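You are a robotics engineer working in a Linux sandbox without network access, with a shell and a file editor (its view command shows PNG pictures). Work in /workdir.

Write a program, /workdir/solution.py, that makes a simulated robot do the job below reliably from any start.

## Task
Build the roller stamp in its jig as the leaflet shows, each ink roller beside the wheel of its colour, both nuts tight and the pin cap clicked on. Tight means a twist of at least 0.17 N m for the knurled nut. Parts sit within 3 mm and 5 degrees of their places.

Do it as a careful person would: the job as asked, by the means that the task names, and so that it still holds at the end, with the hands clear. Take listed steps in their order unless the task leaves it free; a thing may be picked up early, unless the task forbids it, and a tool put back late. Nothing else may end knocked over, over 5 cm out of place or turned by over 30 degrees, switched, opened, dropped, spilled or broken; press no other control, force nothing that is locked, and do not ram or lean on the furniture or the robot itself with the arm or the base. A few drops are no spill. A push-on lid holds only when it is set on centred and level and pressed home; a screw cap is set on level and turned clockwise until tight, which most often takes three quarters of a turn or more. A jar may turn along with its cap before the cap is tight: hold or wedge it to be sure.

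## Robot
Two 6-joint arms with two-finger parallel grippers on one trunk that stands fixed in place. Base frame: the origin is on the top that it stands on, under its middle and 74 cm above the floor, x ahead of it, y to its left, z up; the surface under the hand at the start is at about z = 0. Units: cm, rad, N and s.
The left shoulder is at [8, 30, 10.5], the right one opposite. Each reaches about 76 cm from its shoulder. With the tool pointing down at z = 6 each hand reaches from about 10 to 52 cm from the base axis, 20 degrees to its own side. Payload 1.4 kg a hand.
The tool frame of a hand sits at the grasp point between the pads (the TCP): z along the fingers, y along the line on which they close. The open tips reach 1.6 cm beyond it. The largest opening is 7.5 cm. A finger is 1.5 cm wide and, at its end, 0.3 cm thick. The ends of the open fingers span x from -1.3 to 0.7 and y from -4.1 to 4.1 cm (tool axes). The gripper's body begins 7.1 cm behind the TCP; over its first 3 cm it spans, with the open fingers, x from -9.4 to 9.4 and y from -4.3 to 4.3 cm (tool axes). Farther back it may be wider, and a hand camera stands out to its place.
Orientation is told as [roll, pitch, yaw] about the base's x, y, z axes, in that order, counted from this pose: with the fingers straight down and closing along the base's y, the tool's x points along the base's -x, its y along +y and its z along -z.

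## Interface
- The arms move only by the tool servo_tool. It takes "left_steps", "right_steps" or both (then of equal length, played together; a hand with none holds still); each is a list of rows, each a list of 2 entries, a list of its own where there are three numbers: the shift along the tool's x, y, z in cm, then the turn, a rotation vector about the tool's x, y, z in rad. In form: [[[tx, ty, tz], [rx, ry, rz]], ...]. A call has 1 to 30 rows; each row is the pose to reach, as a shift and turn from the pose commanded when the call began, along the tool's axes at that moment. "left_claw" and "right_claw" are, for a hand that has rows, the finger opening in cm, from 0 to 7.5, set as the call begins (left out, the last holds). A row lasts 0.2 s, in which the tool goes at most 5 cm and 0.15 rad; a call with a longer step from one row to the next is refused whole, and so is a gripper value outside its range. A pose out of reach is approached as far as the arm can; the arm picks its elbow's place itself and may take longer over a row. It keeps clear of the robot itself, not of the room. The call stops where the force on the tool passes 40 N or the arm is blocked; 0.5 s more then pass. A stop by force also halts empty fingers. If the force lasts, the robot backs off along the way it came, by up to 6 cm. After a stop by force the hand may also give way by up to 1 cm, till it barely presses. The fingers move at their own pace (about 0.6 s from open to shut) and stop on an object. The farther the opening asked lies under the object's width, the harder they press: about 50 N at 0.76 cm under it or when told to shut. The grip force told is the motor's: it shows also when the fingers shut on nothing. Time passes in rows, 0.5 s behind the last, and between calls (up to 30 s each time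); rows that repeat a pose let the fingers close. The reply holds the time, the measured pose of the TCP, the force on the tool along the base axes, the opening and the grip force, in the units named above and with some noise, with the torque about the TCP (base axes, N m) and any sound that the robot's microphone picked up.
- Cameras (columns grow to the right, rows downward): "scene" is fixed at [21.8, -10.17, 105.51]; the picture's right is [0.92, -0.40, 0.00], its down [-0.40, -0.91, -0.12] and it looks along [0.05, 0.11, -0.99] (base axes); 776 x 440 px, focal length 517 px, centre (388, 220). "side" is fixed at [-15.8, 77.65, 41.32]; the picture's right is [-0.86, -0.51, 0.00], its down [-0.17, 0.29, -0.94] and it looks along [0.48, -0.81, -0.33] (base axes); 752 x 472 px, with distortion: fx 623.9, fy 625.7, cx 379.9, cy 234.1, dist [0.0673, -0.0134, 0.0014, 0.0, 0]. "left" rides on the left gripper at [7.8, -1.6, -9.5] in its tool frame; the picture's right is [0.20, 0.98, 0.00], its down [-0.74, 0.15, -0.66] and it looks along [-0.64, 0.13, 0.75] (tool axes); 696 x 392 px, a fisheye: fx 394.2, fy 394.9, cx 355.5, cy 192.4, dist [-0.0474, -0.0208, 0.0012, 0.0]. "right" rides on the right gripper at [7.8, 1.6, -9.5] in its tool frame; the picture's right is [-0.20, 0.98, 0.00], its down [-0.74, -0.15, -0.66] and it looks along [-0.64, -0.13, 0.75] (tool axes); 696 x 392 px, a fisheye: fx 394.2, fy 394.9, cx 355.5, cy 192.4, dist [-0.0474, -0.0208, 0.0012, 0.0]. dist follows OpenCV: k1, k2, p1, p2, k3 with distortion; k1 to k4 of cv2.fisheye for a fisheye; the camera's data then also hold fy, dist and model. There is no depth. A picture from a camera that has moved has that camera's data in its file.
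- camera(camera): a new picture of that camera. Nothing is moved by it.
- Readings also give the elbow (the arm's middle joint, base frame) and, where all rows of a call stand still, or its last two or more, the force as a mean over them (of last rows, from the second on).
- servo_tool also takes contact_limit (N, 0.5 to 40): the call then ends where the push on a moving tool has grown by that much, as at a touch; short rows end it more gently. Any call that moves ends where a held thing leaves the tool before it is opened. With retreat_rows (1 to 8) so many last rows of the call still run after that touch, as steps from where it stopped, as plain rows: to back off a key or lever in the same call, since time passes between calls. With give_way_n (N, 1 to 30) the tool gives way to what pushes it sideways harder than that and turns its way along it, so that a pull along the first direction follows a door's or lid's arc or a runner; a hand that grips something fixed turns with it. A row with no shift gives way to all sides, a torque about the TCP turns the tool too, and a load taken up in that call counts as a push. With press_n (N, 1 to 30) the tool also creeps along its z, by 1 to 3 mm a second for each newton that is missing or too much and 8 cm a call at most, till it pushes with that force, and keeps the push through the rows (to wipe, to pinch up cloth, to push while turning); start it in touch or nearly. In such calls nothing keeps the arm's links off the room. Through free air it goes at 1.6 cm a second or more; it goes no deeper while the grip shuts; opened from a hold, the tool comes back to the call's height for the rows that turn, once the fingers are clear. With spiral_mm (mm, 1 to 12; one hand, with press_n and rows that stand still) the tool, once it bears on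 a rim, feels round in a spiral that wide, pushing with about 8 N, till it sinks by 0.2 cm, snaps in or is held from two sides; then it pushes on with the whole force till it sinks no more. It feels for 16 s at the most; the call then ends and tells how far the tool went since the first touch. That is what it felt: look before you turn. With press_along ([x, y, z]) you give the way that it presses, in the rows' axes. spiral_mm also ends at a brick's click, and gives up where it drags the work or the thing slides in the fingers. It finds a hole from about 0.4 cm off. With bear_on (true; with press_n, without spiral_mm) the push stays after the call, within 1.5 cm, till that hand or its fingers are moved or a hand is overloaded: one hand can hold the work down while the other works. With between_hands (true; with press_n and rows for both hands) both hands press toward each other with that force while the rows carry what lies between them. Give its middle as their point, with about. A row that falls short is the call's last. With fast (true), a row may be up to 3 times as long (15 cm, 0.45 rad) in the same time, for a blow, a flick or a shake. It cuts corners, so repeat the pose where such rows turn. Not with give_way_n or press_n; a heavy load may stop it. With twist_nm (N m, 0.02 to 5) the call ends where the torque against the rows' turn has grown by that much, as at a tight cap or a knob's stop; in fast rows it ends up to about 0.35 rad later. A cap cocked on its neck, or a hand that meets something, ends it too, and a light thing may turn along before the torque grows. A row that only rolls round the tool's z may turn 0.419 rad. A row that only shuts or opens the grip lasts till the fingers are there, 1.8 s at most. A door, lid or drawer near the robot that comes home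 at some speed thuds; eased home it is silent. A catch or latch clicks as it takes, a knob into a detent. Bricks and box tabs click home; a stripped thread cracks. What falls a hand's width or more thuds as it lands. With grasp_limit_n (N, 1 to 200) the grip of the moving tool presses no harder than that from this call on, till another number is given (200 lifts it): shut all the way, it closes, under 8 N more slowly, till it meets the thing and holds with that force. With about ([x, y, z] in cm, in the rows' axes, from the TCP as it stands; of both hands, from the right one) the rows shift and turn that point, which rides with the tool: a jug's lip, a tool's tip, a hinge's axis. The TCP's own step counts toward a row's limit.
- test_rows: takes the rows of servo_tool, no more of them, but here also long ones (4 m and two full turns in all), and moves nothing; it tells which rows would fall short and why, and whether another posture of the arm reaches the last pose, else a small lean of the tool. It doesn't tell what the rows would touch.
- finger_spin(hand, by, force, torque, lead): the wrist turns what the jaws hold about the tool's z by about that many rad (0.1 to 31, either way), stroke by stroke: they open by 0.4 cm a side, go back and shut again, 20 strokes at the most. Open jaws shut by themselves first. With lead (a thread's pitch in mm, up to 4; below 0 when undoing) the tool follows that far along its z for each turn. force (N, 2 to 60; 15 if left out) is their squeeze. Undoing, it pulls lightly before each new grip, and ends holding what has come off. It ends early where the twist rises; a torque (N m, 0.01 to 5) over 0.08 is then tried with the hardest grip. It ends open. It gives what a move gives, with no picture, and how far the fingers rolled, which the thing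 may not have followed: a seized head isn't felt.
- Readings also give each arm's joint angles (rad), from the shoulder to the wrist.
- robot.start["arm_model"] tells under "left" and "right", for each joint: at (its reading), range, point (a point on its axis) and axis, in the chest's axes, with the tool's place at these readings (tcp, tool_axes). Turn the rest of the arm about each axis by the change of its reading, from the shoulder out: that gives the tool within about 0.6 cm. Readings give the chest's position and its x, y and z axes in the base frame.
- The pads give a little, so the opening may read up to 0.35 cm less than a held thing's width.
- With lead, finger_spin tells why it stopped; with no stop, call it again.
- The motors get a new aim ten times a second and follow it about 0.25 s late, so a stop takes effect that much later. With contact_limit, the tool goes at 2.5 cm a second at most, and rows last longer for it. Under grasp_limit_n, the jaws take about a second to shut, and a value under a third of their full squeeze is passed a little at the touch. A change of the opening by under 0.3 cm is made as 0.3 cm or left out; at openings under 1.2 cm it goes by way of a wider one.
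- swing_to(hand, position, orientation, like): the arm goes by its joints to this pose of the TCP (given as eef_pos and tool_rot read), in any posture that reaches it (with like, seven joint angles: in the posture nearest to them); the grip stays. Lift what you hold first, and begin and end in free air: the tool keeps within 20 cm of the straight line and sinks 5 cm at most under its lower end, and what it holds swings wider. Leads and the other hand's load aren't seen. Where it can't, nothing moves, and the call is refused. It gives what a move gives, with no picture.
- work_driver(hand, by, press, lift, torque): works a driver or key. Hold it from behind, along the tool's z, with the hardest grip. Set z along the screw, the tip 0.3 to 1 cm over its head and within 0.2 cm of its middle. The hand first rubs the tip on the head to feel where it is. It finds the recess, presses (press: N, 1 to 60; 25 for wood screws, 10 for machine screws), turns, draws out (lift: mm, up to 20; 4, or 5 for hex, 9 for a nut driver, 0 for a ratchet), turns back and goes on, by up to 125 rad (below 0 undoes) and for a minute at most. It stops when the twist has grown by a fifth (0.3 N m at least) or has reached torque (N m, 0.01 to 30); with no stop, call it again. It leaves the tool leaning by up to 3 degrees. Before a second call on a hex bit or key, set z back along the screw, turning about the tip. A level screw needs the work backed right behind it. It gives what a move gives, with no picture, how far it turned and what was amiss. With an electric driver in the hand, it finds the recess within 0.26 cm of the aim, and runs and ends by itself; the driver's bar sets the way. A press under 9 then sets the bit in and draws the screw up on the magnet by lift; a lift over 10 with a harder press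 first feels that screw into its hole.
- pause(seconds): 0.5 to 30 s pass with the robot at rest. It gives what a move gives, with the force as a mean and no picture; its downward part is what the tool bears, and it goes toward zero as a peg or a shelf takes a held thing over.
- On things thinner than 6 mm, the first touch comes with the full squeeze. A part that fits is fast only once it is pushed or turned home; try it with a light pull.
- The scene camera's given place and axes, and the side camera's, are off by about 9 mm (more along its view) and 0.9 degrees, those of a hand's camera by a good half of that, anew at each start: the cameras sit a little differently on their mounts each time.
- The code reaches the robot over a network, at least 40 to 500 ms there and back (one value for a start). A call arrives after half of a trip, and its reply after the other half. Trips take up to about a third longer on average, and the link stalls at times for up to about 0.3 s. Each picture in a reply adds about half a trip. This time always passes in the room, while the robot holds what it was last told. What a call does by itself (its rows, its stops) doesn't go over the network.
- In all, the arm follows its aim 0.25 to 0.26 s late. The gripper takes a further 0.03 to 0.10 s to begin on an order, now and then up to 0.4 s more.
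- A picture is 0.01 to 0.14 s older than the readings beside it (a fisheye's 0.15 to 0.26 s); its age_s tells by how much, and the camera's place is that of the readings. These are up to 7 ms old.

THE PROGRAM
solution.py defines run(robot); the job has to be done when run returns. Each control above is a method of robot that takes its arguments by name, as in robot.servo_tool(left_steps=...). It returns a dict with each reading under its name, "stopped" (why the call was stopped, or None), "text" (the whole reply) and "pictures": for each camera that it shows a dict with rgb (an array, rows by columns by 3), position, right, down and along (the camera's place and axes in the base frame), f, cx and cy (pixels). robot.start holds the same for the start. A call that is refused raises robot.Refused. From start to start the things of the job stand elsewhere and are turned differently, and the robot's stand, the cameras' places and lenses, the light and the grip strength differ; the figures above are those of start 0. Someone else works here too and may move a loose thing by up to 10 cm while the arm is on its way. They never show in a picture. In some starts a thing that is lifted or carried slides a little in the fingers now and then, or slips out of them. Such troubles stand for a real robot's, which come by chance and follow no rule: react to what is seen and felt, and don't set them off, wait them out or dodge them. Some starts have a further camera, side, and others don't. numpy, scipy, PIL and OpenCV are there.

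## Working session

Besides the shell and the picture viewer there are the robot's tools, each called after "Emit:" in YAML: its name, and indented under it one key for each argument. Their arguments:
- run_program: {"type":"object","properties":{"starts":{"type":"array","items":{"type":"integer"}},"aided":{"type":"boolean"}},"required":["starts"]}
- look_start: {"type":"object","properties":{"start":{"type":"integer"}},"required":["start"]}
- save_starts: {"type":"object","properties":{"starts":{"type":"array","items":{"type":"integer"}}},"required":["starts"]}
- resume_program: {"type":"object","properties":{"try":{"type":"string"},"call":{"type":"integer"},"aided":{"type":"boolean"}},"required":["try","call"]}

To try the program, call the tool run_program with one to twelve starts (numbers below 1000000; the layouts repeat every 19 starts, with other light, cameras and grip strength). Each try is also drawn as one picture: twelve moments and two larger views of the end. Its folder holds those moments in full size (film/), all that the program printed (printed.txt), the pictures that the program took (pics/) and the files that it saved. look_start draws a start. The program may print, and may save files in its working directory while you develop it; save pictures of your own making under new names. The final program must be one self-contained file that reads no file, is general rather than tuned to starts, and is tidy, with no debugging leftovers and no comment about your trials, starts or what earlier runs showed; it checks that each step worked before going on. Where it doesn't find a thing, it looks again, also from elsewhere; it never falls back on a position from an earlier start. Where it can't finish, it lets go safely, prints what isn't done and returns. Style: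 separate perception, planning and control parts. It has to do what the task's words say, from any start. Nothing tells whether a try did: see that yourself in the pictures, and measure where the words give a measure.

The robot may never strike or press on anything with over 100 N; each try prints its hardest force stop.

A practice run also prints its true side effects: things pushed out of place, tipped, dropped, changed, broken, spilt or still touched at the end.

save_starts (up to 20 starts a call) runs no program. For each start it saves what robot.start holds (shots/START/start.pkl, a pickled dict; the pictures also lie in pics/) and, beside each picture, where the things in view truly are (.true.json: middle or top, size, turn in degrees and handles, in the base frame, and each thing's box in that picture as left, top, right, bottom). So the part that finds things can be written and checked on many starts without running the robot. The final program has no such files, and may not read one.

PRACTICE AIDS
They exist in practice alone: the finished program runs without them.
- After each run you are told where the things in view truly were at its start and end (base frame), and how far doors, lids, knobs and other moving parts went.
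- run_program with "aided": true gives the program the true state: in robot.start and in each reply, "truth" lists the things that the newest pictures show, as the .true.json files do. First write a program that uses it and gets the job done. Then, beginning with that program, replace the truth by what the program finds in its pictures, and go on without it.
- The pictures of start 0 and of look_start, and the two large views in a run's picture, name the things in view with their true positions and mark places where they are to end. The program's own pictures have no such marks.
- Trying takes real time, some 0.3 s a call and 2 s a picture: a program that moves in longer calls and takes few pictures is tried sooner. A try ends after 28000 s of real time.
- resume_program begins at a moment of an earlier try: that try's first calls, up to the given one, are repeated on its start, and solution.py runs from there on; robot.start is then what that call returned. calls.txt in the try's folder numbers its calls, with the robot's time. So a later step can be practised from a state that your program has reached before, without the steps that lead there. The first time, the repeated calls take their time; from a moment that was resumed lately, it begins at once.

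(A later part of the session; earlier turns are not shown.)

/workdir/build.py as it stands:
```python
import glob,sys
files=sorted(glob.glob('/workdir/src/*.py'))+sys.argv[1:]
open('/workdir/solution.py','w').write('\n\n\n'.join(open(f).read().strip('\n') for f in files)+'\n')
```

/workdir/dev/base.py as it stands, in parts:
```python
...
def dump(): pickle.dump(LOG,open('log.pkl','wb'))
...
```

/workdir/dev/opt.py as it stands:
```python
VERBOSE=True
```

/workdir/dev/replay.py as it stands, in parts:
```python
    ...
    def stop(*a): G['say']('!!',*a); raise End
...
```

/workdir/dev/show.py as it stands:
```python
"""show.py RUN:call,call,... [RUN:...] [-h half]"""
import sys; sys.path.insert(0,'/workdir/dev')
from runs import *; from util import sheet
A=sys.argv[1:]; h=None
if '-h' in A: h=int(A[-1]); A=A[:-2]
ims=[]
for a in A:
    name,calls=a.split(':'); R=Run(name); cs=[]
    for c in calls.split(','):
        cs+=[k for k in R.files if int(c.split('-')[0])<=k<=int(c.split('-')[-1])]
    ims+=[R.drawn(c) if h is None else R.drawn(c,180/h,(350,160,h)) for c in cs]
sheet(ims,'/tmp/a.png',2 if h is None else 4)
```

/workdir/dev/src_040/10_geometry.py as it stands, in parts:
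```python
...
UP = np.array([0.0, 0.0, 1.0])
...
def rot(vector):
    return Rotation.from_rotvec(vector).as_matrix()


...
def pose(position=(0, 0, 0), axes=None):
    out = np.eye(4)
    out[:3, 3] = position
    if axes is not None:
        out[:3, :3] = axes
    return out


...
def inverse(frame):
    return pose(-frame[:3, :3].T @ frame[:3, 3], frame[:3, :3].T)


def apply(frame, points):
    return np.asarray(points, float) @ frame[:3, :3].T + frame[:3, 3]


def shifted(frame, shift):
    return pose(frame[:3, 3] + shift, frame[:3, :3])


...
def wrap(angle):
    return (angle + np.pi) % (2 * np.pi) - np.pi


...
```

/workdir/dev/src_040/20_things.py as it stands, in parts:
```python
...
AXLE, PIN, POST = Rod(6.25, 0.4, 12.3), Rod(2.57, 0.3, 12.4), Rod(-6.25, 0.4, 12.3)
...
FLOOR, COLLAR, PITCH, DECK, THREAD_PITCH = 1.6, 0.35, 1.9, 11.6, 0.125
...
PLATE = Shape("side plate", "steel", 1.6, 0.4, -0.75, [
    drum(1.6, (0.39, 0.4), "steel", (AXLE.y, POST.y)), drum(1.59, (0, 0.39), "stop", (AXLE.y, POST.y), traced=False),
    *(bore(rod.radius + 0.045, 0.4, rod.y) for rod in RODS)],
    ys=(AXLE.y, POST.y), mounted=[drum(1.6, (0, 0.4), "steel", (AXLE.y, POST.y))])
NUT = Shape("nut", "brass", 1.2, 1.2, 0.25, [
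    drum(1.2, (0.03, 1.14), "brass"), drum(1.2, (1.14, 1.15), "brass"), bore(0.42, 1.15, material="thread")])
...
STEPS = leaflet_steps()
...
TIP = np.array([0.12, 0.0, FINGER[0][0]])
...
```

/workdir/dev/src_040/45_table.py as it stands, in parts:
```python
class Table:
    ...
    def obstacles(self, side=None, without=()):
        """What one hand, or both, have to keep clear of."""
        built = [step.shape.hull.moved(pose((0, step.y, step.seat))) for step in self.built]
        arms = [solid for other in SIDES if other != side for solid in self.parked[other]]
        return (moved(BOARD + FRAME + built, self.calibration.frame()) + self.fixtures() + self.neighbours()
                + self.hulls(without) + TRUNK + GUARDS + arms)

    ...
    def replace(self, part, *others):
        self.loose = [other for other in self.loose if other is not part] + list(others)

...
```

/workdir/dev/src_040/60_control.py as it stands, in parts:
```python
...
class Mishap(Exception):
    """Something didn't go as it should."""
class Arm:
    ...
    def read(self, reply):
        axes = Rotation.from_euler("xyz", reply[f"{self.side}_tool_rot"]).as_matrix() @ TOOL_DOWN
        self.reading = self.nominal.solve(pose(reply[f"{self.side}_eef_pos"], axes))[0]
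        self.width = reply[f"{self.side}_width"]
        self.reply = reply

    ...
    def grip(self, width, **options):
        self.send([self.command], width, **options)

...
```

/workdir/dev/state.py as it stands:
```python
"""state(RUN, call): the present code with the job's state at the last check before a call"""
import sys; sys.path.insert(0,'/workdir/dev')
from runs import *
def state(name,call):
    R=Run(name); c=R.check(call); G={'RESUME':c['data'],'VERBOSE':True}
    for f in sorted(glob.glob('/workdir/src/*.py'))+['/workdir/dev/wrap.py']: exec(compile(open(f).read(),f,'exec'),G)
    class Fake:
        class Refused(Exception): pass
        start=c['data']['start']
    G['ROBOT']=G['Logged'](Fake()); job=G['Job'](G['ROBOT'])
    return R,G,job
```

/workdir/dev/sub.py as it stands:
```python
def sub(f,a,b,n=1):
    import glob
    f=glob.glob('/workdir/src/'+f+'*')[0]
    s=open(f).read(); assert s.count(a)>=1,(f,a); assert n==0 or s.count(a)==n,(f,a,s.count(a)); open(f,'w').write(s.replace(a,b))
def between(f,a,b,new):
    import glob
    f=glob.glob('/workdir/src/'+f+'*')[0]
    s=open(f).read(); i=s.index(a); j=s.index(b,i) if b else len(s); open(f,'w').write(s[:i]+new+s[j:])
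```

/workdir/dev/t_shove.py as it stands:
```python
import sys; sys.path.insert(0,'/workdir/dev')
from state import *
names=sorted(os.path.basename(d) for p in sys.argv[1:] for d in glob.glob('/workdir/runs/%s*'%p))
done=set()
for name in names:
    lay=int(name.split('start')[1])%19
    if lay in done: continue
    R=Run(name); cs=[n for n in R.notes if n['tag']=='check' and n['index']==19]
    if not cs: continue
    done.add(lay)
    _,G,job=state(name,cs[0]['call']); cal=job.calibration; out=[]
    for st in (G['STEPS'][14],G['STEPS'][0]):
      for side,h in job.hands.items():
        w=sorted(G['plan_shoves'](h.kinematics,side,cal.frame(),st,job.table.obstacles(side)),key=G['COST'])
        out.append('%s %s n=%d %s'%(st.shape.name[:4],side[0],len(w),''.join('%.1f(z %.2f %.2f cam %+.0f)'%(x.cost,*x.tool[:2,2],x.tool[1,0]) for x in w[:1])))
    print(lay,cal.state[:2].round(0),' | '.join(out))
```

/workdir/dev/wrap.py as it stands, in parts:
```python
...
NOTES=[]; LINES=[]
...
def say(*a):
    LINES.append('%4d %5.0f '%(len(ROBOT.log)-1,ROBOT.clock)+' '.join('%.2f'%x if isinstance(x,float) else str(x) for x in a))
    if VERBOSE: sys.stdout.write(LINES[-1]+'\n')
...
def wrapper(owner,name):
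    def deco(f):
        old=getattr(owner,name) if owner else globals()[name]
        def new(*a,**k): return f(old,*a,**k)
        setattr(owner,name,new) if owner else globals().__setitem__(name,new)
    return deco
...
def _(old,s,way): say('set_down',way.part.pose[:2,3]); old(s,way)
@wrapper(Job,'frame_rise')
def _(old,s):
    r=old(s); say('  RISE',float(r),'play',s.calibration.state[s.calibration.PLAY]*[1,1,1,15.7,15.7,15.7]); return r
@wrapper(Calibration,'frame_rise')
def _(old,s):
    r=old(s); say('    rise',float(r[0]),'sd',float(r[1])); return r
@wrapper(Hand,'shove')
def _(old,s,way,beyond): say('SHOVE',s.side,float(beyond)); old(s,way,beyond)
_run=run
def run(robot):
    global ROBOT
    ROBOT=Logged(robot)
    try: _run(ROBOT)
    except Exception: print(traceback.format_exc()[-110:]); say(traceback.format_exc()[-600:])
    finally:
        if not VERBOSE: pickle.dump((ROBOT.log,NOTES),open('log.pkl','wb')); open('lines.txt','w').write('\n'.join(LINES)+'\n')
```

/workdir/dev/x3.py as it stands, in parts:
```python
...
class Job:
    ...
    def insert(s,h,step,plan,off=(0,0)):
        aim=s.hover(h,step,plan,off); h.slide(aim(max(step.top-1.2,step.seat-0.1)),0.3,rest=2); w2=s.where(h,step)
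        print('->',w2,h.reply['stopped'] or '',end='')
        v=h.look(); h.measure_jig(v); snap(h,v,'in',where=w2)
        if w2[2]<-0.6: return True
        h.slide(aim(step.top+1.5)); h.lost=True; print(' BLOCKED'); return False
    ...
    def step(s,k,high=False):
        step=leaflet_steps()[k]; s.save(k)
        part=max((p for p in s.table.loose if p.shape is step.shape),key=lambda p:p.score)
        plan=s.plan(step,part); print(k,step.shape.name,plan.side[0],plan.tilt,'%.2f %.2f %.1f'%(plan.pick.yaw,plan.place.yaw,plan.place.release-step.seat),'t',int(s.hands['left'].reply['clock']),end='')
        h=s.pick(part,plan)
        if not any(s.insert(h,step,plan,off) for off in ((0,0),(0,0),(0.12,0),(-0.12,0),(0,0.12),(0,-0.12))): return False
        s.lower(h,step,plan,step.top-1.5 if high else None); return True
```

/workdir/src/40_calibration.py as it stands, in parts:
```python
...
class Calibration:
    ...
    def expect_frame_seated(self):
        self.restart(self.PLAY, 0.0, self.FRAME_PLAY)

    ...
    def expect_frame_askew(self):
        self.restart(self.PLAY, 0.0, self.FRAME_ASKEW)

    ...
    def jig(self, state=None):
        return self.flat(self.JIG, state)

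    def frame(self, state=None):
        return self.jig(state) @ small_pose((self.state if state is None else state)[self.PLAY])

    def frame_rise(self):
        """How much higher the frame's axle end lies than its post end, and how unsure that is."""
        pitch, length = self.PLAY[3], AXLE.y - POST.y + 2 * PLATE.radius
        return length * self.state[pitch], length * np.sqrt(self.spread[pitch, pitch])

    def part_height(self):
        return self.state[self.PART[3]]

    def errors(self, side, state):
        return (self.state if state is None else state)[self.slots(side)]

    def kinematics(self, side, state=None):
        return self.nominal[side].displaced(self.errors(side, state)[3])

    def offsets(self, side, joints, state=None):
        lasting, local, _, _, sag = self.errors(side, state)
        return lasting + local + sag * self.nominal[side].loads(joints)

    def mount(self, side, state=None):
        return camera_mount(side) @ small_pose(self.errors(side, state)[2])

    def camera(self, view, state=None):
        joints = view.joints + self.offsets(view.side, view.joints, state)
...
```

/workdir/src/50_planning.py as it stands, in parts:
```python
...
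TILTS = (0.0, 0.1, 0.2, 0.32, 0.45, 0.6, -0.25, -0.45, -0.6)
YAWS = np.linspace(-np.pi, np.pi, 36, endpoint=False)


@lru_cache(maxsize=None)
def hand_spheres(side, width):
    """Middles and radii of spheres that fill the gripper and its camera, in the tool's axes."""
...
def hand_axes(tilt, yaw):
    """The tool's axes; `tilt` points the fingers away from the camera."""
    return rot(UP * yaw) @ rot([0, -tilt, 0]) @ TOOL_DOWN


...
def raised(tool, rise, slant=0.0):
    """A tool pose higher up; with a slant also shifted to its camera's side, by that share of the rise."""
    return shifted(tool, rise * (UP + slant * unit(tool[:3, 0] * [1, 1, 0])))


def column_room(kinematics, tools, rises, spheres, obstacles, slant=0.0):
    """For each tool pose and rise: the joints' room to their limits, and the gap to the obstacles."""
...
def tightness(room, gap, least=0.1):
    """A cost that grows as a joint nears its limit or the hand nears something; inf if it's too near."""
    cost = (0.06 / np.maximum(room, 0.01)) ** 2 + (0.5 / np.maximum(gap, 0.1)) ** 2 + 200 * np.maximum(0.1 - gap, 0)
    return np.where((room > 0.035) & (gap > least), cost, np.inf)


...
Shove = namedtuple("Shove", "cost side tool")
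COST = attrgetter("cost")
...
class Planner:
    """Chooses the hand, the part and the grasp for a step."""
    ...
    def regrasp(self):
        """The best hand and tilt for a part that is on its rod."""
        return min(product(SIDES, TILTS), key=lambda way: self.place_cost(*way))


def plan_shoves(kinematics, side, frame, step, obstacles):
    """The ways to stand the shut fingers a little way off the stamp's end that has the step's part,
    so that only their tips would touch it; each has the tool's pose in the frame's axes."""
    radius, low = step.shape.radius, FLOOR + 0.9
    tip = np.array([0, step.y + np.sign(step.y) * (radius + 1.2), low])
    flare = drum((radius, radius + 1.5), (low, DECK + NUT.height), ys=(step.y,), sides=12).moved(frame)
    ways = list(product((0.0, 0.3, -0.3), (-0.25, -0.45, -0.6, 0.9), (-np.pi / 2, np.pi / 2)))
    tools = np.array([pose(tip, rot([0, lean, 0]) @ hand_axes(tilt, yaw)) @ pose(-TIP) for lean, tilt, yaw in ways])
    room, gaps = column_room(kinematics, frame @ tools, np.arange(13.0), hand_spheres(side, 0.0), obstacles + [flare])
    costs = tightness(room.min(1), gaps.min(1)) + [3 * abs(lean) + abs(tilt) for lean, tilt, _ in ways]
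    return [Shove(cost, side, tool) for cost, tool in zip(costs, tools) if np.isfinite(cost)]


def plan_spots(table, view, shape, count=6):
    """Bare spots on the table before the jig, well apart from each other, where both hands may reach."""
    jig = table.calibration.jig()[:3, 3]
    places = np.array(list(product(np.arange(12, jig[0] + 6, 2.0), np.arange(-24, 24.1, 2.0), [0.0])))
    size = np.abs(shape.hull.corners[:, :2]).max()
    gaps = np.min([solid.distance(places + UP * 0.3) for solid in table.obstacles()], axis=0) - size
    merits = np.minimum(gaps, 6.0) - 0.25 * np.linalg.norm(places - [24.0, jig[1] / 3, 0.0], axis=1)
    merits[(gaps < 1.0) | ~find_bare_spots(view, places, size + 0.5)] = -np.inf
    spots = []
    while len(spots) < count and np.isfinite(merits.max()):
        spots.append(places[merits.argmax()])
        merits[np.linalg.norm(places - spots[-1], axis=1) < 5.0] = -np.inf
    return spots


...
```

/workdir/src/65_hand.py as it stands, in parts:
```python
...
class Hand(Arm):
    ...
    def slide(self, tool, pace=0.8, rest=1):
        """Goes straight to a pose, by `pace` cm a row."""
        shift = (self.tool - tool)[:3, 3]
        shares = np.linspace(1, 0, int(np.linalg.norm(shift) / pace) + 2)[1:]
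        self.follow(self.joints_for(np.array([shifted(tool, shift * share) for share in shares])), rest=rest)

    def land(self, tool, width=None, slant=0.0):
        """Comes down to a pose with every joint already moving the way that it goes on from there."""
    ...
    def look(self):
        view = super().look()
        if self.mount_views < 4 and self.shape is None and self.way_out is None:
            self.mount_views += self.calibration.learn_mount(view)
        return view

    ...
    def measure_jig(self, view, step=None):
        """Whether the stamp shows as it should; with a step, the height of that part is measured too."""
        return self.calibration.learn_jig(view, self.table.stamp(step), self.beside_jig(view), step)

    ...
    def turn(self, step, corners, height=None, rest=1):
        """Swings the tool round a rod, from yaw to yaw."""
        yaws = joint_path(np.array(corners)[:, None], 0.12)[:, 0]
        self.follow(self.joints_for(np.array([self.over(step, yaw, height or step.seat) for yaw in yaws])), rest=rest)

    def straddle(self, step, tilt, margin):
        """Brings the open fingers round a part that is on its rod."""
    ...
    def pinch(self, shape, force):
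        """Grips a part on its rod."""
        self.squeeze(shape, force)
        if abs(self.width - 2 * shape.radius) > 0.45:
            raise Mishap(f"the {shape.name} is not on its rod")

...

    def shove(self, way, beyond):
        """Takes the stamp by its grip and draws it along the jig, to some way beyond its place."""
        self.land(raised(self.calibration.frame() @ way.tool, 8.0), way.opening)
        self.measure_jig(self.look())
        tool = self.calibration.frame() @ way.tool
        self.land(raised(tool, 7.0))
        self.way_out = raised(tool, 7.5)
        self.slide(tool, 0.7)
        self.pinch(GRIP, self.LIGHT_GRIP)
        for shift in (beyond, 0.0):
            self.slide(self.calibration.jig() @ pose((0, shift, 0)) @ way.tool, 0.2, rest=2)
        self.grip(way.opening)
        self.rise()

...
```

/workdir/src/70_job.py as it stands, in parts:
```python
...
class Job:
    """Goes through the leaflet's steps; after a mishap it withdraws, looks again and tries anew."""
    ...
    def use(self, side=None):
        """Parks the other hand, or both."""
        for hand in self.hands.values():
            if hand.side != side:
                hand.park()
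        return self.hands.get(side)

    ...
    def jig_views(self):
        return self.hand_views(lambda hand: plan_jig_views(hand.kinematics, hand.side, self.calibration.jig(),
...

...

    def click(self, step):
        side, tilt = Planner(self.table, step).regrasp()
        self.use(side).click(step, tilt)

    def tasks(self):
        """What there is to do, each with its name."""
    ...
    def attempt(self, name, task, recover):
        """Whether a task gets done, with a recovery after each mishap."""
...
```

```bash
cd /workdir; cat > /tmp/p.py <<'E'
import sys; sys.path.insert(0,'/workdir/dev')
from sub import *
between('50','def plan_shoves(','def plan_spots(','''def plan_shoves(kinematics, side, frame, step, obstacles):
    """The ways to stand the shut fingers low before the stamp's end that has the step's part, so steeply
    tilted that only their tips would touch it; each has the tool's pose in the frame's axes."""
    end, leans = np.sign(step.y), np.array([0.0, 0.25, -0.25, 0.5, -0.5])
    tip = (0, step.y + end * (step.shape.radius + 0.4 + SHOVE_GAP), FLOOR + 1.5 * PITCH)
    tools = np.array([pose(tip, rot([0, lean, 0]) @ hand_axes(0.9, -end * np.pi / 2)) @ pose(-TIP) for lean in leans])
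    room, gaps = column_room(kinematics, frame @ tools, np.arange(13.0), hand_spheres(side, 0.0), obstacles, 0.2)
    costs = tightness(room.min(1), gaps.min(1)) + 3 * np.abs(leans)
    return [Shove(cost, side, tool) for cost, tool in zip(costs, tools) if np.isfinite(cost)]


''')
sub('50','''endpoint=False)
''','''endpoint=False)
SHOVE_GAP = 0.8
''')
E
python /tmp/p.py; python dev/t_shove.py 040 039 037
```

```text
0 [33.  3.] grip l n=0  | grip r n=5 0.4(z 0.00 0.78 cam -1) | red  l n=3 0.5(z 0.00 -0.78 cam +1) | red  r n=0 
1 [34.  3.] grip l n=0  | grip r n=5 0.4(z 0.00 0.78 cam -1) | red  l n=3 0.5(z 0.00 -0.78 cam +1) | red  r n=0 
3 [33.  2.] grip l n=0  | grip r n=5 0.4(z 0.00 0.78 cam -1) | red  l n=3 0.5(z 0.00 -0.78 cam +1) | red  r n=0 
5 [33.  3.] grip l n=0  | grip r n=5 0.4(z 0.00 0.78 cam -1) | red  l n=3 0.5(z 0.00 -0.78 cam +1) | red  r n=0 
10 [34.  8.] grip l n=0  | grip r n=5 0.4(z 0.00 0.78 cam -1) | red  l n=3 1.3(z 0.15 -0.78 cam +1) | red  r n=0 
11 [34. 13.] grip l n=0  | grip r n=5 0.4(z 0.00 0.78 cam -1) | red  l n=1 2.5(z 0.15 -0.78 cam +1) | red  r n=0 
13 [33. 24.] grip l n=0  | grip r n=5 0.4(z 0.00 0.78 cam -1) | red  l n=0  | red  r n=0 
15 [33.  3.] grip l n=0  | grip r n=5 0.4(z 0.00 0.78 cam -1) | red  l n=3 0.5(z 0.00 -0.78 cam +1) | red  r n=0 
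16 [34.  3.] grip l n=0  | grip r n=5 0.4(z 0.00 0.78 cam -1) | red  l n=3 0.5(z 0.00 -0.78 cam +1) | red  r n=0 
17 [28. -2.] grip l n=0  | grip r n=4 0.4(z 0.00 0.78 cam -1) | red  l n=5 0.5(z 0.00 -0.78 cam +1) | red  r n=0 
18 [34. 33.] grip l n=0  | grip r n=3 0.4(z 0.00 0.78 cam -1) | red  l n=0  | red  r n=0 
8 [29. -2.] grip l n=0  | grip r n=4 0.5(z 0.00 0.78 cam -1) | red  l n=5 0.5(z 0.00 -0.78 cam +1) | red  r n=0 
2 [33.  3.] grip l n=0  | grip r n=5 0.4(z 0.00 0.78 cam -1) | red  l n=3 0.5(z 0.00 -0.78 cam +1) | red  r n=0 
4 [34.  3.] grip l n=0  | grip r n=4 0.4(z 0.00 0.78 cam -1) | red  l n=3 0.5(z 0.00 -0.78 cam +1) | red  r n=0 
6 [33.  3.] grip l n=0  | grip r n=5 0.4(z 0.00 0.78 cam -1) | red  l n=4 0.5(z 0.00 -0.78 cam +1) | red  r n=0 
7 [34.  3.] grip l n=0  | grip r n=5 0.4(z 0.00 0.78 cam -1) | red  l n=3 0.5(z 0.00 -0.78 cam +1) | red  r n=0 
9 [34.  3.] grip l n=0  | grip r n=5 0.4(z 0.00 0.78 cam -1) | red  l n=3 0.5(z 0.00 -0.78 cam +1) | red  r n=0 
12 [33.  3.] grip l n=0  | grip r n=5 0.4(z 0.00 0.78 cam -1) | red  l n=3 0.5(z 0.00 -0.78 cam +1) | red  r n=0 
14 [34. -2.] grip l n=0  | grip r n=4 0.5(z 0.00 0.78 cam -1) | red  l n=4 0.5(z 0.00 -0.78 cam +1) | red  r n=0 
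```

```bash
cd /workdir; cat > /tmp/p.py <<'E'
import sys; sys.path.insert(0,'/workdir/dev')
from sub import *
sub('50',"SHOVE_GAP = 0.8","SHOVE_GAP, SHOVE_SLANT = 1.0, 0.2")
sub('50',"obstacles, 0.2)","obstacles, SHOVE_SLANT)")
between('65','    def shove(self','    def click(self','''    def shove(self, way):
        """Pushes the stamp along the jig with the fingertips; as the arm gives, it aims beyond the stamp's place."""
        tool = self.calibration.frame() @ way.tool
        self.land(above := raised(tool, 10.0, SHOVE_SLANT), 0.0, SHOVE_SLANT)
        self.way_out = above
        self.slide(tool)
        self.measure_jig(self.look())
        self.slide(tool := self.calibration.frame() @ way.tool)
        onward = -np.sign(way.tool[1, 3]) * (SHOVE_GAP + 1.2)
        self.slide(self.calibration.jig() @ pose((0, onward, 0)) @ way.tool, 0.2, rest=2)
        self.slide(tool, 0.4)
        self.rise()

''')
between('70','    def frame_rise(self','    def click(self','''    def frame_rise(self):
        self.calibration.expect_frame_askew()
        for count, (hand, view) in enumerate(self.jig_views()):
            hand.measure_jig(view)
            rise, doubt = self.calibration.frame_rise()
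            if count and doubt < 0.05:
                return rise
        raise Mishap("the stamp does not show as it should")

    def seat(self):
        """Wrenching can leave an end of the frame on top of its stop; it's then pushed off that stop."""
        if abs(rise := self.frame_rise()) > 0.26:
            end = next(step for step in STEPS if step.y == (AXLE if rise > 0 else POST).y)
            ways = [way for side, hand in self.hands.items()
                    for way in plan_shoves(hand.kinematics, side, self.calibration.frame(), end, self.table.obstacles(side))]
            if ways:
                way = min(ways, key=COST)
                self.use(way.side).shove(way)
            raise Mishap("an end of the frame lay on its stop")
        self.calibration.expect_frame_seated()

''')
s=open('/workdir/dev/wrap.py').read()
s=s.replace("def _(old,s,way,beyond): say('SHOVE',s.side,float(beyond)); old(s,way,beyond)","def _(old,s,way): say('SHOVE',s.side); old(s,way)")
s=s.replace("if not VERBOSE: pickle.dump((ROBOT.log,NOTES),open('log.pkl','wb')); open('lines.txt','w').write('\\n'.join(LINES)+'\\n')","pickle.dump((ROBOT.log,NOTES),open('log.pkl','wb')); open('lines.txt','w').write('\\n'.join(LINES)+'\\n')")
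open('/workdir/dev/wrap.py','w').write(s)
E
python /tmp/p.py; tail -3 dev/wrap.py
cat > dev/e9.py <<'E'
@wrapper(Hand,'slide')
def _(old,s,tool,pace=0.8,rest=1):
    if pace!=0.2 or sys._getframe(2).f_code.co_name!='shove': return old(s,tool,pace,rest)
    start=s.tool; J=inverse(s.calibration.jig())
    for share in np.linspace(0,1,7)[1:]:
        t=shifted(tool,(start-tool)[:3,3]*(1-share)); old(s,t,0.2,2)
        say('      push aim',apply(J@t,TIP),'tip',apply(J@s.tool,TIP),'F',np.array(s.reply[s.side+'_mean force']))
def _run(robot):
    job=Job(robot); job.attempt('seat',job.seat,job.withdraw)
    st=STEPS[16]; side,tilt=Planner(job.table,st).regrasp(); h=job.use(side)
    place=h.straddle(st,tilt,0.9); h.turn(st,(place.yaw,place.yaw-1.5)); h.pinch(NUT,h.FULL_GRIP); t=h.tool; F=job.calibration.jig()[:3,:3]
    for d in ((0,0,1.3),(0,0.7,1.3),(0,0.7,0.4)): h.slide(shifted(t,F@d),0.2,rest=2)
    h.grip(4.2); h.way_out=shifted(h.tool,UP*2.5); h.rise()
    job.attempt('seat',job.seat,job.withdraw); job.use()
Job.TRIES=3
E
python build.py dev/resume_data.py dev/opt.py dev/wrap.py dev/e9.py; python -c "import solution"; python dev/t_shove.py 040 | head -3
```

```text
    except Exception: print(traceback.format_exc()[-110:]); say(traceback.format_exc()[-600:])
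    finally:
        pickle.dump((ROBOT.log,NOTES),open('log.pkl','wb')); open('lines.txt','w').write('\n'.join(LINES)+'\n')
10 [34.  8.] grip l n=0  | grip r n=5 0.3(z 0.00 0.78 cam -1) | red  l n=3 1.1(z 0.15 -0.78 cam +1) | red  r n=0 
18 [34. 33.] grip l n=0  | grip r n=4 0.3(z 0.00 0.78 cam -1) | red  l n=0  | red  r n=0 
8 [29. -2.] grip l n=0  | grip r n=4 0.3(z 0.00 0.78 cam -1) | red  l n=5 0.3(z 0.00 -0.78 cam +1) | red  r n=0 
```

Emit:
resume_program:
  try: "040_start77782"
  call: 747
  aided: true

```text
start 77782: the program ran to its end; ended at 1636 s after 77 calls; force stops 0; side effects: none; picture: runs/043_start77782/film.png
truly, at the start (base frame, cm): red picture wheel middle [23.0, 14.5, 0.6], turned -114.0 degrees; red ink roller middle [27.7, -23.9, 1.0], turned -59.0 degrees; yellow picture wheel middle [38.0, 21.1, 0.6], turned -112.0 degrees; spacer ring middle [20.2, -12.3, 0.4], turned -88.0 degrees; yellow ink roller middle [38.0, -22.2, 1.0], turned -4.0 degrees; green picture wheel middle [27.4, 27.6, 0.6], turned -3.0 degrees; spacer ring middle [16.7, -7.7, 0.4], turned -169.0 degrees; green ink roller middle [38.0, -13.9, 1.0], turned 85.0 degrees; blue picture wheel middle [38.5, 31.8, 0.6], turned -8.0 degrees; spacer ring middle [19.3, 0.5, 0.4], turned 107.0 degrees; blue ink roller middle [7.8, -3.4, 1.0], turned 110.0 degrees; purple picture wheel middle [17.1, 27.5, 0.6], turned 99.0 degrees; spacer ring middle [26.4, -3.1, 0.4], turned -86.0 degrees; purple ink roller middle [30.0, -13.1, 1.0], turned -163.0 degrees; wooden grip middle [45.1, -22.3, 4.8], turned 8.0 degrees; side plate middle [44.0, 7.0, 1.3], turned -90.0 degrees
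truly, at the end (base frame, cm): red picture wheel middle [33.8, 9.2, 2.8], turned 50.0 degrees; red ink roller middle [34.0, 5.5, 2.7], turned 74.0 degrees; yellow picture wheel middle [34.1, 9.1, 4.6], turned -108.0 degrees; yellow ink roller middle [34.2, 5.5, 4.6], turned 74.0 degrees; green picture wheel middle [34.4, 9.2, 6.5], turned 95.0 degrees; green ink roller middle [34.5, 5.5, 6.5], turned 108.0 degrees; blue picture wheel middle [34.7, 9.1, 8.3], turned -16.0 degrees; blue ink roller middle [34.8, 5.5, 8.4], turned 44.0 degrees; purple picture wheel middle [34.9, 9.2, 10.2], turned 152.0 degrees; purple ink roller middle [35.0, 5.5, 10.2], turned 163.0 degrees; wooden grip middle [34.6, -3.3, 6.6], turned 54.0 degrees; side plate middle [35.3, 3.0, 11.3], turned -89.0 degrees; knurled nut middle [35.2, 9.2, 12.4], turned -70.0 degrees; knurled nut middle [43.9, -14.3, 0.6], turned -43.0 degrees; pin cap middle [23.1, -17.3, 0.7], turned -74.0 degrees; exclamation mark block middle [25.0, -44.0, 1.4], turned -102.0 degrees

  20  1512     slide _ err [ 0.96 -0.8  -0.23] z 5.30
  20  1512       push aim [ 0.   -6.95  4.45] tip [ 1.03 -7.8   4.18] F [ 2.79 -3.33 -2.44]
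  21  1514     slide _ err [-0.06 -0.05 -0.09] z 5.88
  22  1517     slide _ err [ 0.14 -0.18  0.08] z 16.06
  22  1517 !! seat: an end of the frame lay on its stop
  26  1528 == 19 seat
  29  1534     jig 0.83/645 x2 1 
  29  1534     rise -0.06 sd 0.06
  32  1540     jig 0.75/943 x2 4 
  32  1540     rise -0.08 sd 0.04
  32  1540   RISE -0.08 play [ 0.01  0.06 -0.08 -0.08 -0.1  -0.16]
  35  1544     jig 0.73/377 x2 7 
  35  1544     height 0.08
  38  1549     slide _ err [ 0.    0.07 -0.07] z 13.55
  41  1557     slide _ err [ 0.16 -0.13 -1.  ] z 14.39
  42  1560     slide _ err [ 0.2  -0.36 -0.67] z 14.72
  43  1562     slide _ err [-0.02 -0.09  0.03] z 14.53
  45  1564     slide _ err [ 0.21 -0.11  0.01] z 17.04
  45  1564 == 20 seat
  48  1568     jig 0.76/703 x2 10 
  48  1568     rise 0.27 sd 0.06
  51  1573     jig 0.67/920 x2 3 
  51  1573     rise 0.32 sd 0.04
  51  1573   RISE 0.32 play [-0.11  0.79  0.14  0.32  0.52  0.24]
  51  1573 SHOVE left
  55  1587     slide _ err [ 0.   -0.09 -0.14] z 5.76
  56  1587     jig 0.71/414 x2 6 
  57  1589     slide _ err [ 0.06 -0.07 -0.21] z 5.75
  58  1591     slide _ err [ 0.1  -0.14 -0.19] z 5.53
  58  1591       push aim [-0.08 10.25  4.64] tip [ 0.02 10.11  4.45] F [5.65 1.51 0.16]
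  59  1592     slide _ err [ 0.12  0.01 -0.19] z 5.49
  59  1592       push aim [-0.06  9.78  4.6 ] tip [0.06 9.79 4.41] F [6.01 2.54 0.42]
  60  1594     slide _ err [-0.01  0.34 -0.36] z 5.28
  60  1594       push aim [-0.05  9.31  4.56] tip [-0.04  9.67  4.18] F [6.25 2.9  0.46]
  61  1596     slide _ err [ 0.13  0.32 -0.29] z 5.31
  61  1596       push aim [-0.03  8.84  4.53] tip [0.11 9.18 4.21] F [ 0.31  3.03 -2.99]
  62  1599     slide _ err [ 0.22  0.52 -0.28] z 5.29
  62  1599       push aim [-0.02  8.37  4.49] tip [0.22 8.92 4.19] F [ 0.51  3.22 -2.9 ]
  63  1601     slide _ err [ 0.12  0.92 -0.71] z 4.82
  63  1601       push aim [0.   7.9  4.45] tip [0.14 8.87 3.69] F [6.33 4.56 0.12]
  64  1603     slide _ err [ 0.07  0.04 -0.09] z 5.88
  65  1606     slide _ err [ 0.4  -0.21  0.09] z 15.99
  65  1606 !! seat: an end of the frame lay on its stop
  69  1616 == 20 seat
  72  1623     jig 0.78/693 x2 30 
  72  1623     rise -0.14 sd 0.07
  75  1628     jig 0.75/957 x2 2 
  75  1628     rise -0.12 sd 0.04
  75  1628   RISE -0.12 play [-0.26 -0.15  0.17 -0.12  2.01  0.48]
```

```bash
cd /workdir; head -32 runs/043_start77782/lines.txt; python dev/show.py 043_start77782:13,48,51,56,72,75
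```

```text
   0     0 == 19 seat
   3  1470     jig 0.82/651 x2 7 
   3  1470     rise -0.49 sd 0.06
   6  1476     jig 0.71/986 x2 3 
   6  1476     rise -0.54 sd 0.04
   6  1476   RISE -0.54 play [ 0.04 -0.51  0.1  -0.54 -0.04 -0.07]
   8  1484 SHOVE right
  12  1497     slide _ err [ 0.07 -0.19  0.  ] z 5.98
  13  1497     jig 0.85/485 x2 3 
  14  1499     slide _ err [ 0.03 -0.13 -0.06] z 5.91
  15  1501     slide _ err [ 0.11 -0.13 -0.09] z 5.75
  15  1501       push aim [ 0.   -9.16  4.77] tip [ 0.13 -9.3   4.67] F [ 0.38 -1.37  2.79]
  16  1503     slide _ err [-0.18 -0.14 -0.31] z 5.47
  16  1503       push aim [ 0.   -8.72  4.7 ] tip [-0.18 -8.86  4.39] F [ 0.2  -1.55  2.2 ]
  17  1505     slide _ err [ 0.03 -0.36 -0.26] z 5.46
  17  1505       push aim [ 0.   -8.27  4.64] tip [ 0.04 -8.64  4.37] F [-4.78 -3.79 -0.36]
  18  1507     slide _ err [ 0.07 -0.56 -0.33] z 5.32
  18  1507       push aim [ 0.   -7.83  4.58] tip [ 0.08 -8.41  4.22] F [-4.94 -4.16 -0.52]
  19  1509     slide _ err [ 0.36 -0.7  -0.39] z 5.20
  19  1509       push aim [ 0.   -7.39  4.51] tip [ 0.38 -8.13  4.09] F [-3.52 -4.62  0.39]
  20  1512     slide _ err [ 0.96 -0.8  -0.23] z 5.30
  20  1512       push aim [ 0.   -6.95  4.45] tip [ 1.03 -7.8   4.18] F [ 2.79 -3.33 -2.44]
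  21  1514     slide _ err [-0.06 -0.05 -0.09] z 5.88
  22  1517     slide _ err [ 0.14 -0.18  0.08] z 16.06
  22  1517 !! seat: an end of the frame lay on its stop
  26  1528 == 19 seat
  29  1534     jig 0.83/645 x2 1 
  29  1534     rise -0.06 sd 0.06
  32  1540     jig 0.75/943 x2 4 
  32  1540     rise -0.08 sd 0.04
  32  1540   RISE -0.08 play [ 0.01  0.06 -0.08 -0.08 -0.1  -0.16]
  35  1544     jig 0.73/377 x2 7 
```

View /tmp/a.png

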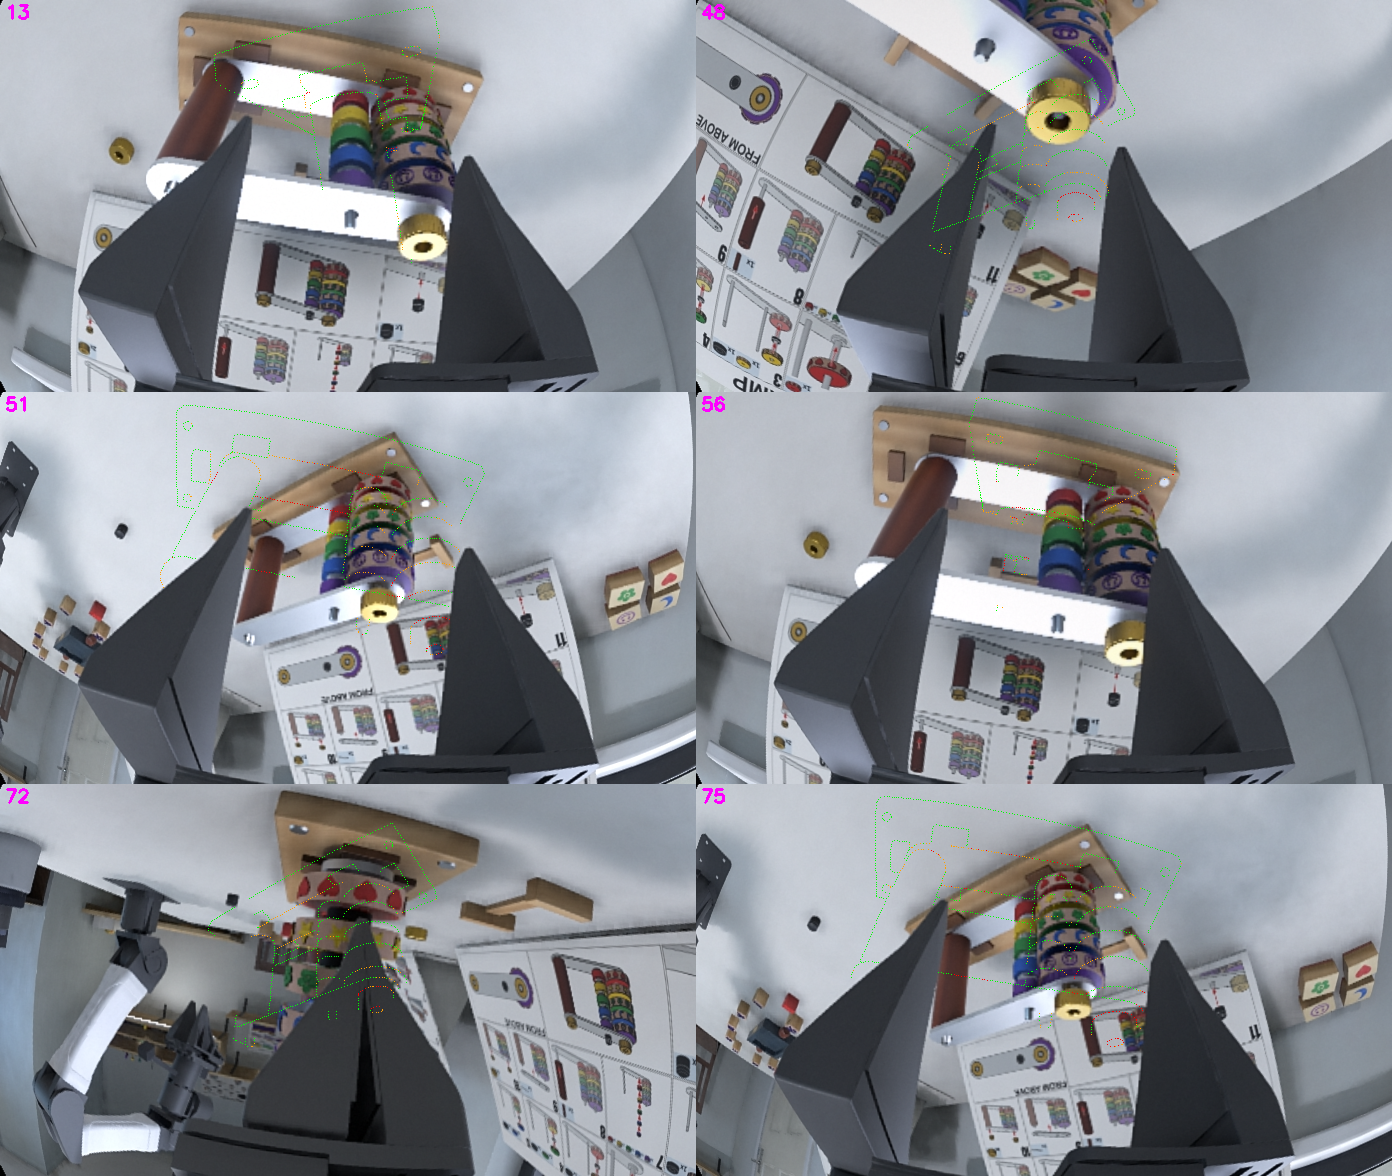

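```bash
cd /workdir; cat > /tmp/p.py <<'E'
import sys; sys.path.insert(0,'/workdir/dev')
from sub import *
sub('50',"SHOVE_GAP, SHOVE_SLANT = 1.0, 0.2","SHOVE_GAP, SHOVE_SLANT, SHOVE_OPENING = 1.0, 0.2, 1.0")
sub('50',"hand_spheres(side, 0.0), obstacles, SHOVE","hand_spheres(side, SHOVE_OPENING), obstacles, SHOVE")
sub('50',"stand the shut fingers low","stand the fingers low")
between('40','    def frame_rise(self','    def part_height(','''    def frame_slant(self):
        """How much higher the frame lies at its axle end and at one of its sides, and how unsure that is."""
        turns, sizes = self.PLAY[3:5], 2 * np.array([AXLE.y + PLATE.radius, PLATE.radius])
        return *(sizes * self.state[turns]), np.sqrt(sizes ** 2 @ self.spread[turns, turns])

''')
between('65','    def shove(self','    def click(self','''    def shove(self, way):
        """Pushes the stamp along the jig with the fingertips, until they have come to where its end belongs."""
        tool = self.calibration.frame() @ way.tool
        self.land(above := raised(tool, 10.0, SHOVE_SLANT), SHOVE_OPENING, SHOVE_SLANT)
        self.way_out = above
        self.slide(tool)
        self.measure_jig(self.look())
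        self.slide(tool := self.calibration.frame() @ way.tool)
        onward = -np.sign(way.tool[1, 3]) * self.calibration.jig()[:3, 1]
        place = shifted(self.calibration.jig() @ way.tool, onward * SHOVE_GAP)
        for beyond in np.arange(0.0, 1.6, 0.25):
            self.slide(shifted(place, onward * beyond), 0.2, rest=2)
            if (self.tool - place)[:3, 3] @ onward > 0.1:
                break
        self.slide(tool, 0.4)
        self.rise()

''')
between('70','    def frame_rise(self','    def click(self','''    def frame_slant(self):
        self.calibration.expect_frame_askew()
        for count, (hand, view) in enumerate(self.jig_views()):
            hand.measure_jig(view)
            rise, lean, doubt = self.calibration.frame_slant()
            if count and doubt < 0.05:
                return rise, lean
        raise Mishap("the stamp does not show as it should")

    def seat(self):
        """Wrenching can leave the frame on top of a stop of its jig; from an end stop it can be pushed off."""
        rise, lean = self.frame_slant()
        if np.hypot(rise, lean) > 0.26:
            end = next(step for step in STEPS if step.y == (AXLE if rise > 0 else POST).y)
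            ways = [way for side, hand in self.hands.items()
                    for way in plan_shoves(hand.kinematics, side, self.calibration.frame(), end, self.table.obstacles(side))]
            if ways and abs(lean) < 0.2:
                way = min(ways, key=COST)
                self.use(way.side).shove(way)
            raise Mishap("the frame has ridden up on a stop")
        self.calibration.expect_frame_seated()

''')
s=open('/workdir/dev/wrap.py').read()
s=s.replace("@wrapper(Job,'frame_rise')","@wrapper(Job,'frame_slant')").replace("@wrapper(Calibration,'frame_rise')","@wrapper(Calibration,'frame_slant')").replace("say('  RISE',float(r),","say('  RISE',*map(float,r),").replace("'sd',float(r[1])","'sd',float(r[2])")
open('/workdir/dev/wrap.py','w').write(s)
E
python /tmp/p.py
cat > dev/e9.py <<'E'
@wrapper(Hand,'slide')
def _(old,s,tool,pace=0.8,rest=1):
    old(s,tool,pace,rest)
    if pace==0.2 and sys._getframe(2).f_code.co_name=='shove':
        J=inverse(s.calibration.jig()); say('      push aim',apply(J@tool,TIP),'tip',apply(J@s.tool,TIP))
@wrapper(None,'say')
def _(old,*a):
    if 'slide' not in str(a[0]) and 'rise' not in str(a[0]) and 'nudge' not in str(a[0]) and 'held' not in str(a[0]): old(*a)
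def upset(job,st,turn,dy,up):
    side,tilt=Planner(job.table,st).regrasp(); h=job.use(side)
    place=h.straddle(st,tilt,0.9); h.turn(st,(place.yaw,place.yaw-turn)); h.pinch(NUT,h.FULL_GRIP); t=h.tool; F=job.calibration.jig()[:3,:3]
    for d in ((0,0,up),(0,dy,up),(0,dy,0.4)): h.slide(shifted(t,F@d),0.2,rest=2)
    h.grip(4.2); h.way_out=shifted(h.tool,UP*2.5); h.rise(); say('UPSET',dy)
def _run(robot):
    job=Job(robot); tasks=job.tasks()
    for t in tasks: 
        if not job.attempt(*t,job.withdraw): return
    upset(job,STEPS[17],1.5,-0.5,1.1)
    job.attempt('seat',job.seat,job.withdraw); job.use()
Job.TRIES=3
E
python build.py dev/resume_data.py dev/opt.py dev/wrap.py dev/e9.py; python -c "import solution"
```

```text
(no output)
```

Emit:
resume_program:
  try: "040_start77782"
  call: 747
  aided: true

```text
start 77782: the program ran to its end; ended at 2133 s after 356 calls; force stops 0; side effects: none; picture: runs/044_start77782/film.png
truly, at the start (base frame, cm): red picture wheel middle [23.0, 14.5, 0.6], turned -114.0 degrees; red ink roller middle [27.7, -23.9, 1.0], turned -59.0 degrees; yellow picture wheel middle [38.0, 21.1, 0.6], turned -112.0 degrees; spacer ring middle [20.2, -12.3, 0.4], turned -88.0 degrees; yellow ink roller middle [38.0, -22.2, 1.0], turned -4.0 degrees; green picture wheel middle [27.4, 27.6, 0.6], turned -3.0 degrees; spacer ring middle [16.7, -7.7, 0.4], turned -169.0 degrees; green ink roller middle [38.0, -13.9, 1.0], turned 85.0 degrees; blue picture wheel middle [38.5, 31.8, 0.6], turned -8.0 degrees; spacer ring middle [19.3, 0.5, 0.4], turned 107.0 degrees; blue ink roller middle [7.8, -3.4, 1.0], turned 110.0 degrees; purple picture wheel middle [17.1, 27.5, 0.6], turned 99.0 degrees; spacer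 ring middle [26.4, -3.1, 0.4], turned -86.0 degrees; purple ink roller middle [30.0, -13.1, 1.0], turned -163.0 degrees; wooden grip middle [45.1, -22.3, 4.8], turned 8.0 degrees; side plate middle [44.0, 7.0, 1.3], turned -90.0 degrees
truly, at the end (base frame, cm): red picture wheel middle [34.0, 9.2, 2.5], turned 46.0 degrees; red ink roller middle [33.9, 5.5, 2.6], turned 71.0 degrees; yellow picture wheel middle [33.9, 9.1, 4.4], turned -117.0 degrees; yellow ink roller middle [33.9, 5.5, 4.5], turned 71.0 degrees; green picture wheel middle [33.9, 9.2, 6.3], turned 87.0 degrees; green ink roller middle [33.9, 5.5, 6.4], turned 106.0 degrees; blue picture wheel middle [33.9, 9.2, 8.2], turned -24.0 degrees; blue ink roller middle [33.9, 5.5, 8.3], turned 41.0 degrees; purple picture wheel middle [33.9, 9.2, 10.1], turned 145.0 degrees; purple ink roller middle [33.9, 5.5, 10.2], turned 162.0 degrees; wooden grip middle [33.9, -3.4, 6.4], turned 28.0 degrees; side plate middle [33.9, 3.0, 11.3], turned -91.0 degrees; knurled nut middle [34.0, 9.2, 12.2], turned -71.0 degrees; knurled nut middle [33.9, -3.3, 12.2], turned -62.0 degrees; pin cap middle [34.0, 5.5, 12.3], turned -36.0 degrees; exclamation mark block middle [25.0, -44.0, 1.4], turned -102.0 degrees
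  0.11 -0.54 -0.04 -0.06]
   8  1484 SHOVE right
  13  1498     jig 0.81/489 x2 3 
  15  1502       push aim [ 0.   -8.15  4.45] tip [-0.03 -8.5   4.19]
  16  1504       push aim [ 0.   -7.9   4.45] tip [-0.02 -8.39  3.89]
  17  1506       push aim [ 0.   -7.65  4.45] tip [-0.02 -8.16  4.14]
  18  1508       push aim [ 0.   -7.4   4.45] tip [ 0.08 -8.08  4.17]
  19  1511       push aim [ 0.   -7.15  4.45] tip [ 0.06 -8.04  3.7 ]
  21  1515 !! seating the frame: the frame has ridden up on a stop
  24  1525 == 19 seating the frame
  27  1532     jig 0.83/659 x2 1 
  30  1537     jig 0.77/907 x2 4 
  30  1537   RISE -0.04 -0.01 play [ 0.09  0.07 -0.08 -0.04 -0.07  0.11]
  30  1537 == 20 mounting the nut
  33  1545 NEW nut [ 43.32 -14.32] 0.97
  33  1545 NEW pin cap [ 22.5 -17.3] 0.96
  33  1545 take nut right tilt 0.32 yaw 0.35 [ 43.32 -14.32] score 0.97 cost 5.01
  36  1553     near nut(43.4,-13.8)95
  36  1553     part 0.82/100 x2 0 
  39  1556     part 0.83/109 x2 0 
  47  1568     load 0.71/68 x2 0 
  50  1576     load 0.77/93 x2 0 
  50  1576     jig 0.81/417 x2 4 
  52  1579     hover [-0.02  0.02  0.48] beside (0, 0, 0) release 0.00
  58  1589     jig 0.77/447 x2 10 
  58  1589     height 0.64
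  59  1591     presence 0.67
  59  1591 == 21 tightening the nut
  63  1602     jig 0.74/566 x2 5 
  63  1602     height 0.55
 275  1975     jig 0.70/585 x2 11 
 275  1975     height 0.01
 275  1975 == 22 seating the frame
 280  1989     jig 0.77/675 x2 1 
 283  1994     jig 0.62/986 x2 3 LOW
 283  1994   RISE -0.12 -0.02 play [-0.03 -0.01 -0.02 -0.12 -0.08 -0.19]
 283  1994 == 23 mounting the pin cap
 286  2002 take pin cap left tilt 0.32 yaw -1.22 [ 22.5 -17.3] score 0.96 cost 2.23
 290  2015     near pin cap(22.6,-16.8)96
 290  2015     part 1.00/52 x2 0 
 293  2018     part 1.00/58 x2 0 
 295  2021     land take err [ 0.05  0.33 -0.86]
 301  2029     load 0.98/46 x2 0 
 304  2035     load 0.83/29 x2 0 
 304  2035     jig 0.72/809 x2 10 
 310  2043     hover [-0.06 -0.02  0.55] beside (0, 0, 0) release 0.00
 314  2048     jig 0.75/839 x2 4 
 314  2048     height 0.13
 315  2049     presence 0.44
 315  2049 == 24 clicking on the pin cap
 320  2063     jig 0.74/639 x2 5 
 320  2063     height 0.13
 329  2076 heard snap
 335  2086     jig 0.93/561 x2 3 
 335  2086     height -0.06
 345  2105 UPSET -0.50
 345  2105 == 25 seat
 350  2118     jig 0.75/678 x2 2 
 353  2123     jig 0.67/995 x2 4 
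 353  2123   RISE -0.08 0.00 play [-0.12 -0.12  0.   -0.08  0.02 -0.08]
```

```bash
cd /workdir; cat runs/044*/lines.txt | cut -c1-150 | head -70
```

```text
   0     0 == 19 seating the frame
   3  1470     jig 0.82/652 x2 7 
   6  1476     jig 0.73/979 x2 4 
   6  1476   RISE -0.54 -0.01 play [ 0.04 -0.51  0.11 -0.54 -0.04 -0.06]
   8  1484 SHOVE right
  13  1498     jig 0.81/489 x2 3 
  15  1502       push aim [ 0.   -8.15  4.45] tip [-0.03 -8.5   4.19]
  16  1504       push aim [ 0.   -7.9   4.45] tip [-0.02 -8.39  3.89]
  17  1506       push aim [ 0.   -7.65  4.45] tip [-0.02 -8.16  4.14]
  18  1508       push aim [ 0.   -7.4   4.45] tip [ 0.08 -8.08  4.17]
  19  1511       push aim [ 0.   -7.15  4.45] tip [ 0.06 -8.04  3.7 ]
  21  1515 !! seating the frame: the frame has ridden up on a stop
  24  1525 == 19 seating the frame
  27  1532     jig 0.83/659 x2 1 
  30  1537     jig 0.77/907 x2 4 
  30  1537   RISE -0.04 -0.01 play [ 0.09  0.07 -0.08 -0.04 -0.07  0.11]
  30  1537 == 20 mounting the nut
  33  1545 NEW nut [ 43.32 -14.32] 0.97
  33  1545 NEW pin cap [ 22.5 -17.3] 0.96
  33  1545 take nut right tilt 0.32 yaw 0.35 [ 43.32 -14.32] score 0.97 cost 5.01
  36  1553     near nut(43.4,-13.8)95
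  36  1553     part 0.82/100 x2 0 
  39  1556     part 0.83/109 x2 0 
  47  1568     load 0.71/68 x2 0 
  50  1576     load 0.77/93 x2 0 
  50  1576     jig 0.81/417 x2 4 
  52  1579     hover [-0.02  0.02  0.48] beside (0, 0, 0) release 0.00
  58  1589     jig 0.77/447 x2 10 
  58  1589     height 0.64
  59  1591     presence 0.67
  59  1591 == 21 tightening the nut
  63  1602     jig 0.74/566 x2 5 
  63  1602     height 0.55
 275  1975     jig 0.70/585 x2 11 
 275  1975     height 0.01
 275  1975 == 22 seating the frame
 280  1989     jig 0.77/675 x2 1 
 283  1994     jig 0.62/986 x2 3 LOW
 283  1994   RISE -0.12 -0.02 play [-0.03 -0.01 -0.02 -0.12 -0.08 -0.19]
 283  1994 == 23 mounting the pin cap
 286  2002 take pin cap left tilt 0.32 yaw -1.22 [ 22.5 -17.3] score 0.96 cost 2.23
 290  2015     near pin cap(22.6,-16.8)96
 290  2015     part 1.00/52 x2 0 
 293  2018     part 1.00/58 x2 0 
 295  2021     land take err [ 0.05  0.33 -0.86]
 301  2029     load 0.98/46 x2 0 
 304  2035     load 0.83/29 x2 0 
 304  2035     jig 0.72/809 x2 10 
 310  2043     hover [-0.06 -0.02  0.55] beside (0, 0, 0) release 0.00
 314  2048     jig 0.75/839 x2 4 
 314  2048     height 0.13
 315  2049     presence 0.44
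 315  2049 == 24 clicking on the pin cap
 320  2063     jig 0.74/639 x2 5 
 320  2063     height 0.13
 329  2076 heard snap
 335  2086     jig 0.93/561 x2 3 
 335  2086     height -0.06
 345  2105 UPSET -0.50
 345  2105 == 25 seat
 350  2118     jig 0.75/678 x2 2 
 353  2123     jig 0.67/995 x2 4 
 353  2123   RISE -0.08 0.00 play [-0.12 -0.12  0.   -0.08  0.02 -0.08]
```

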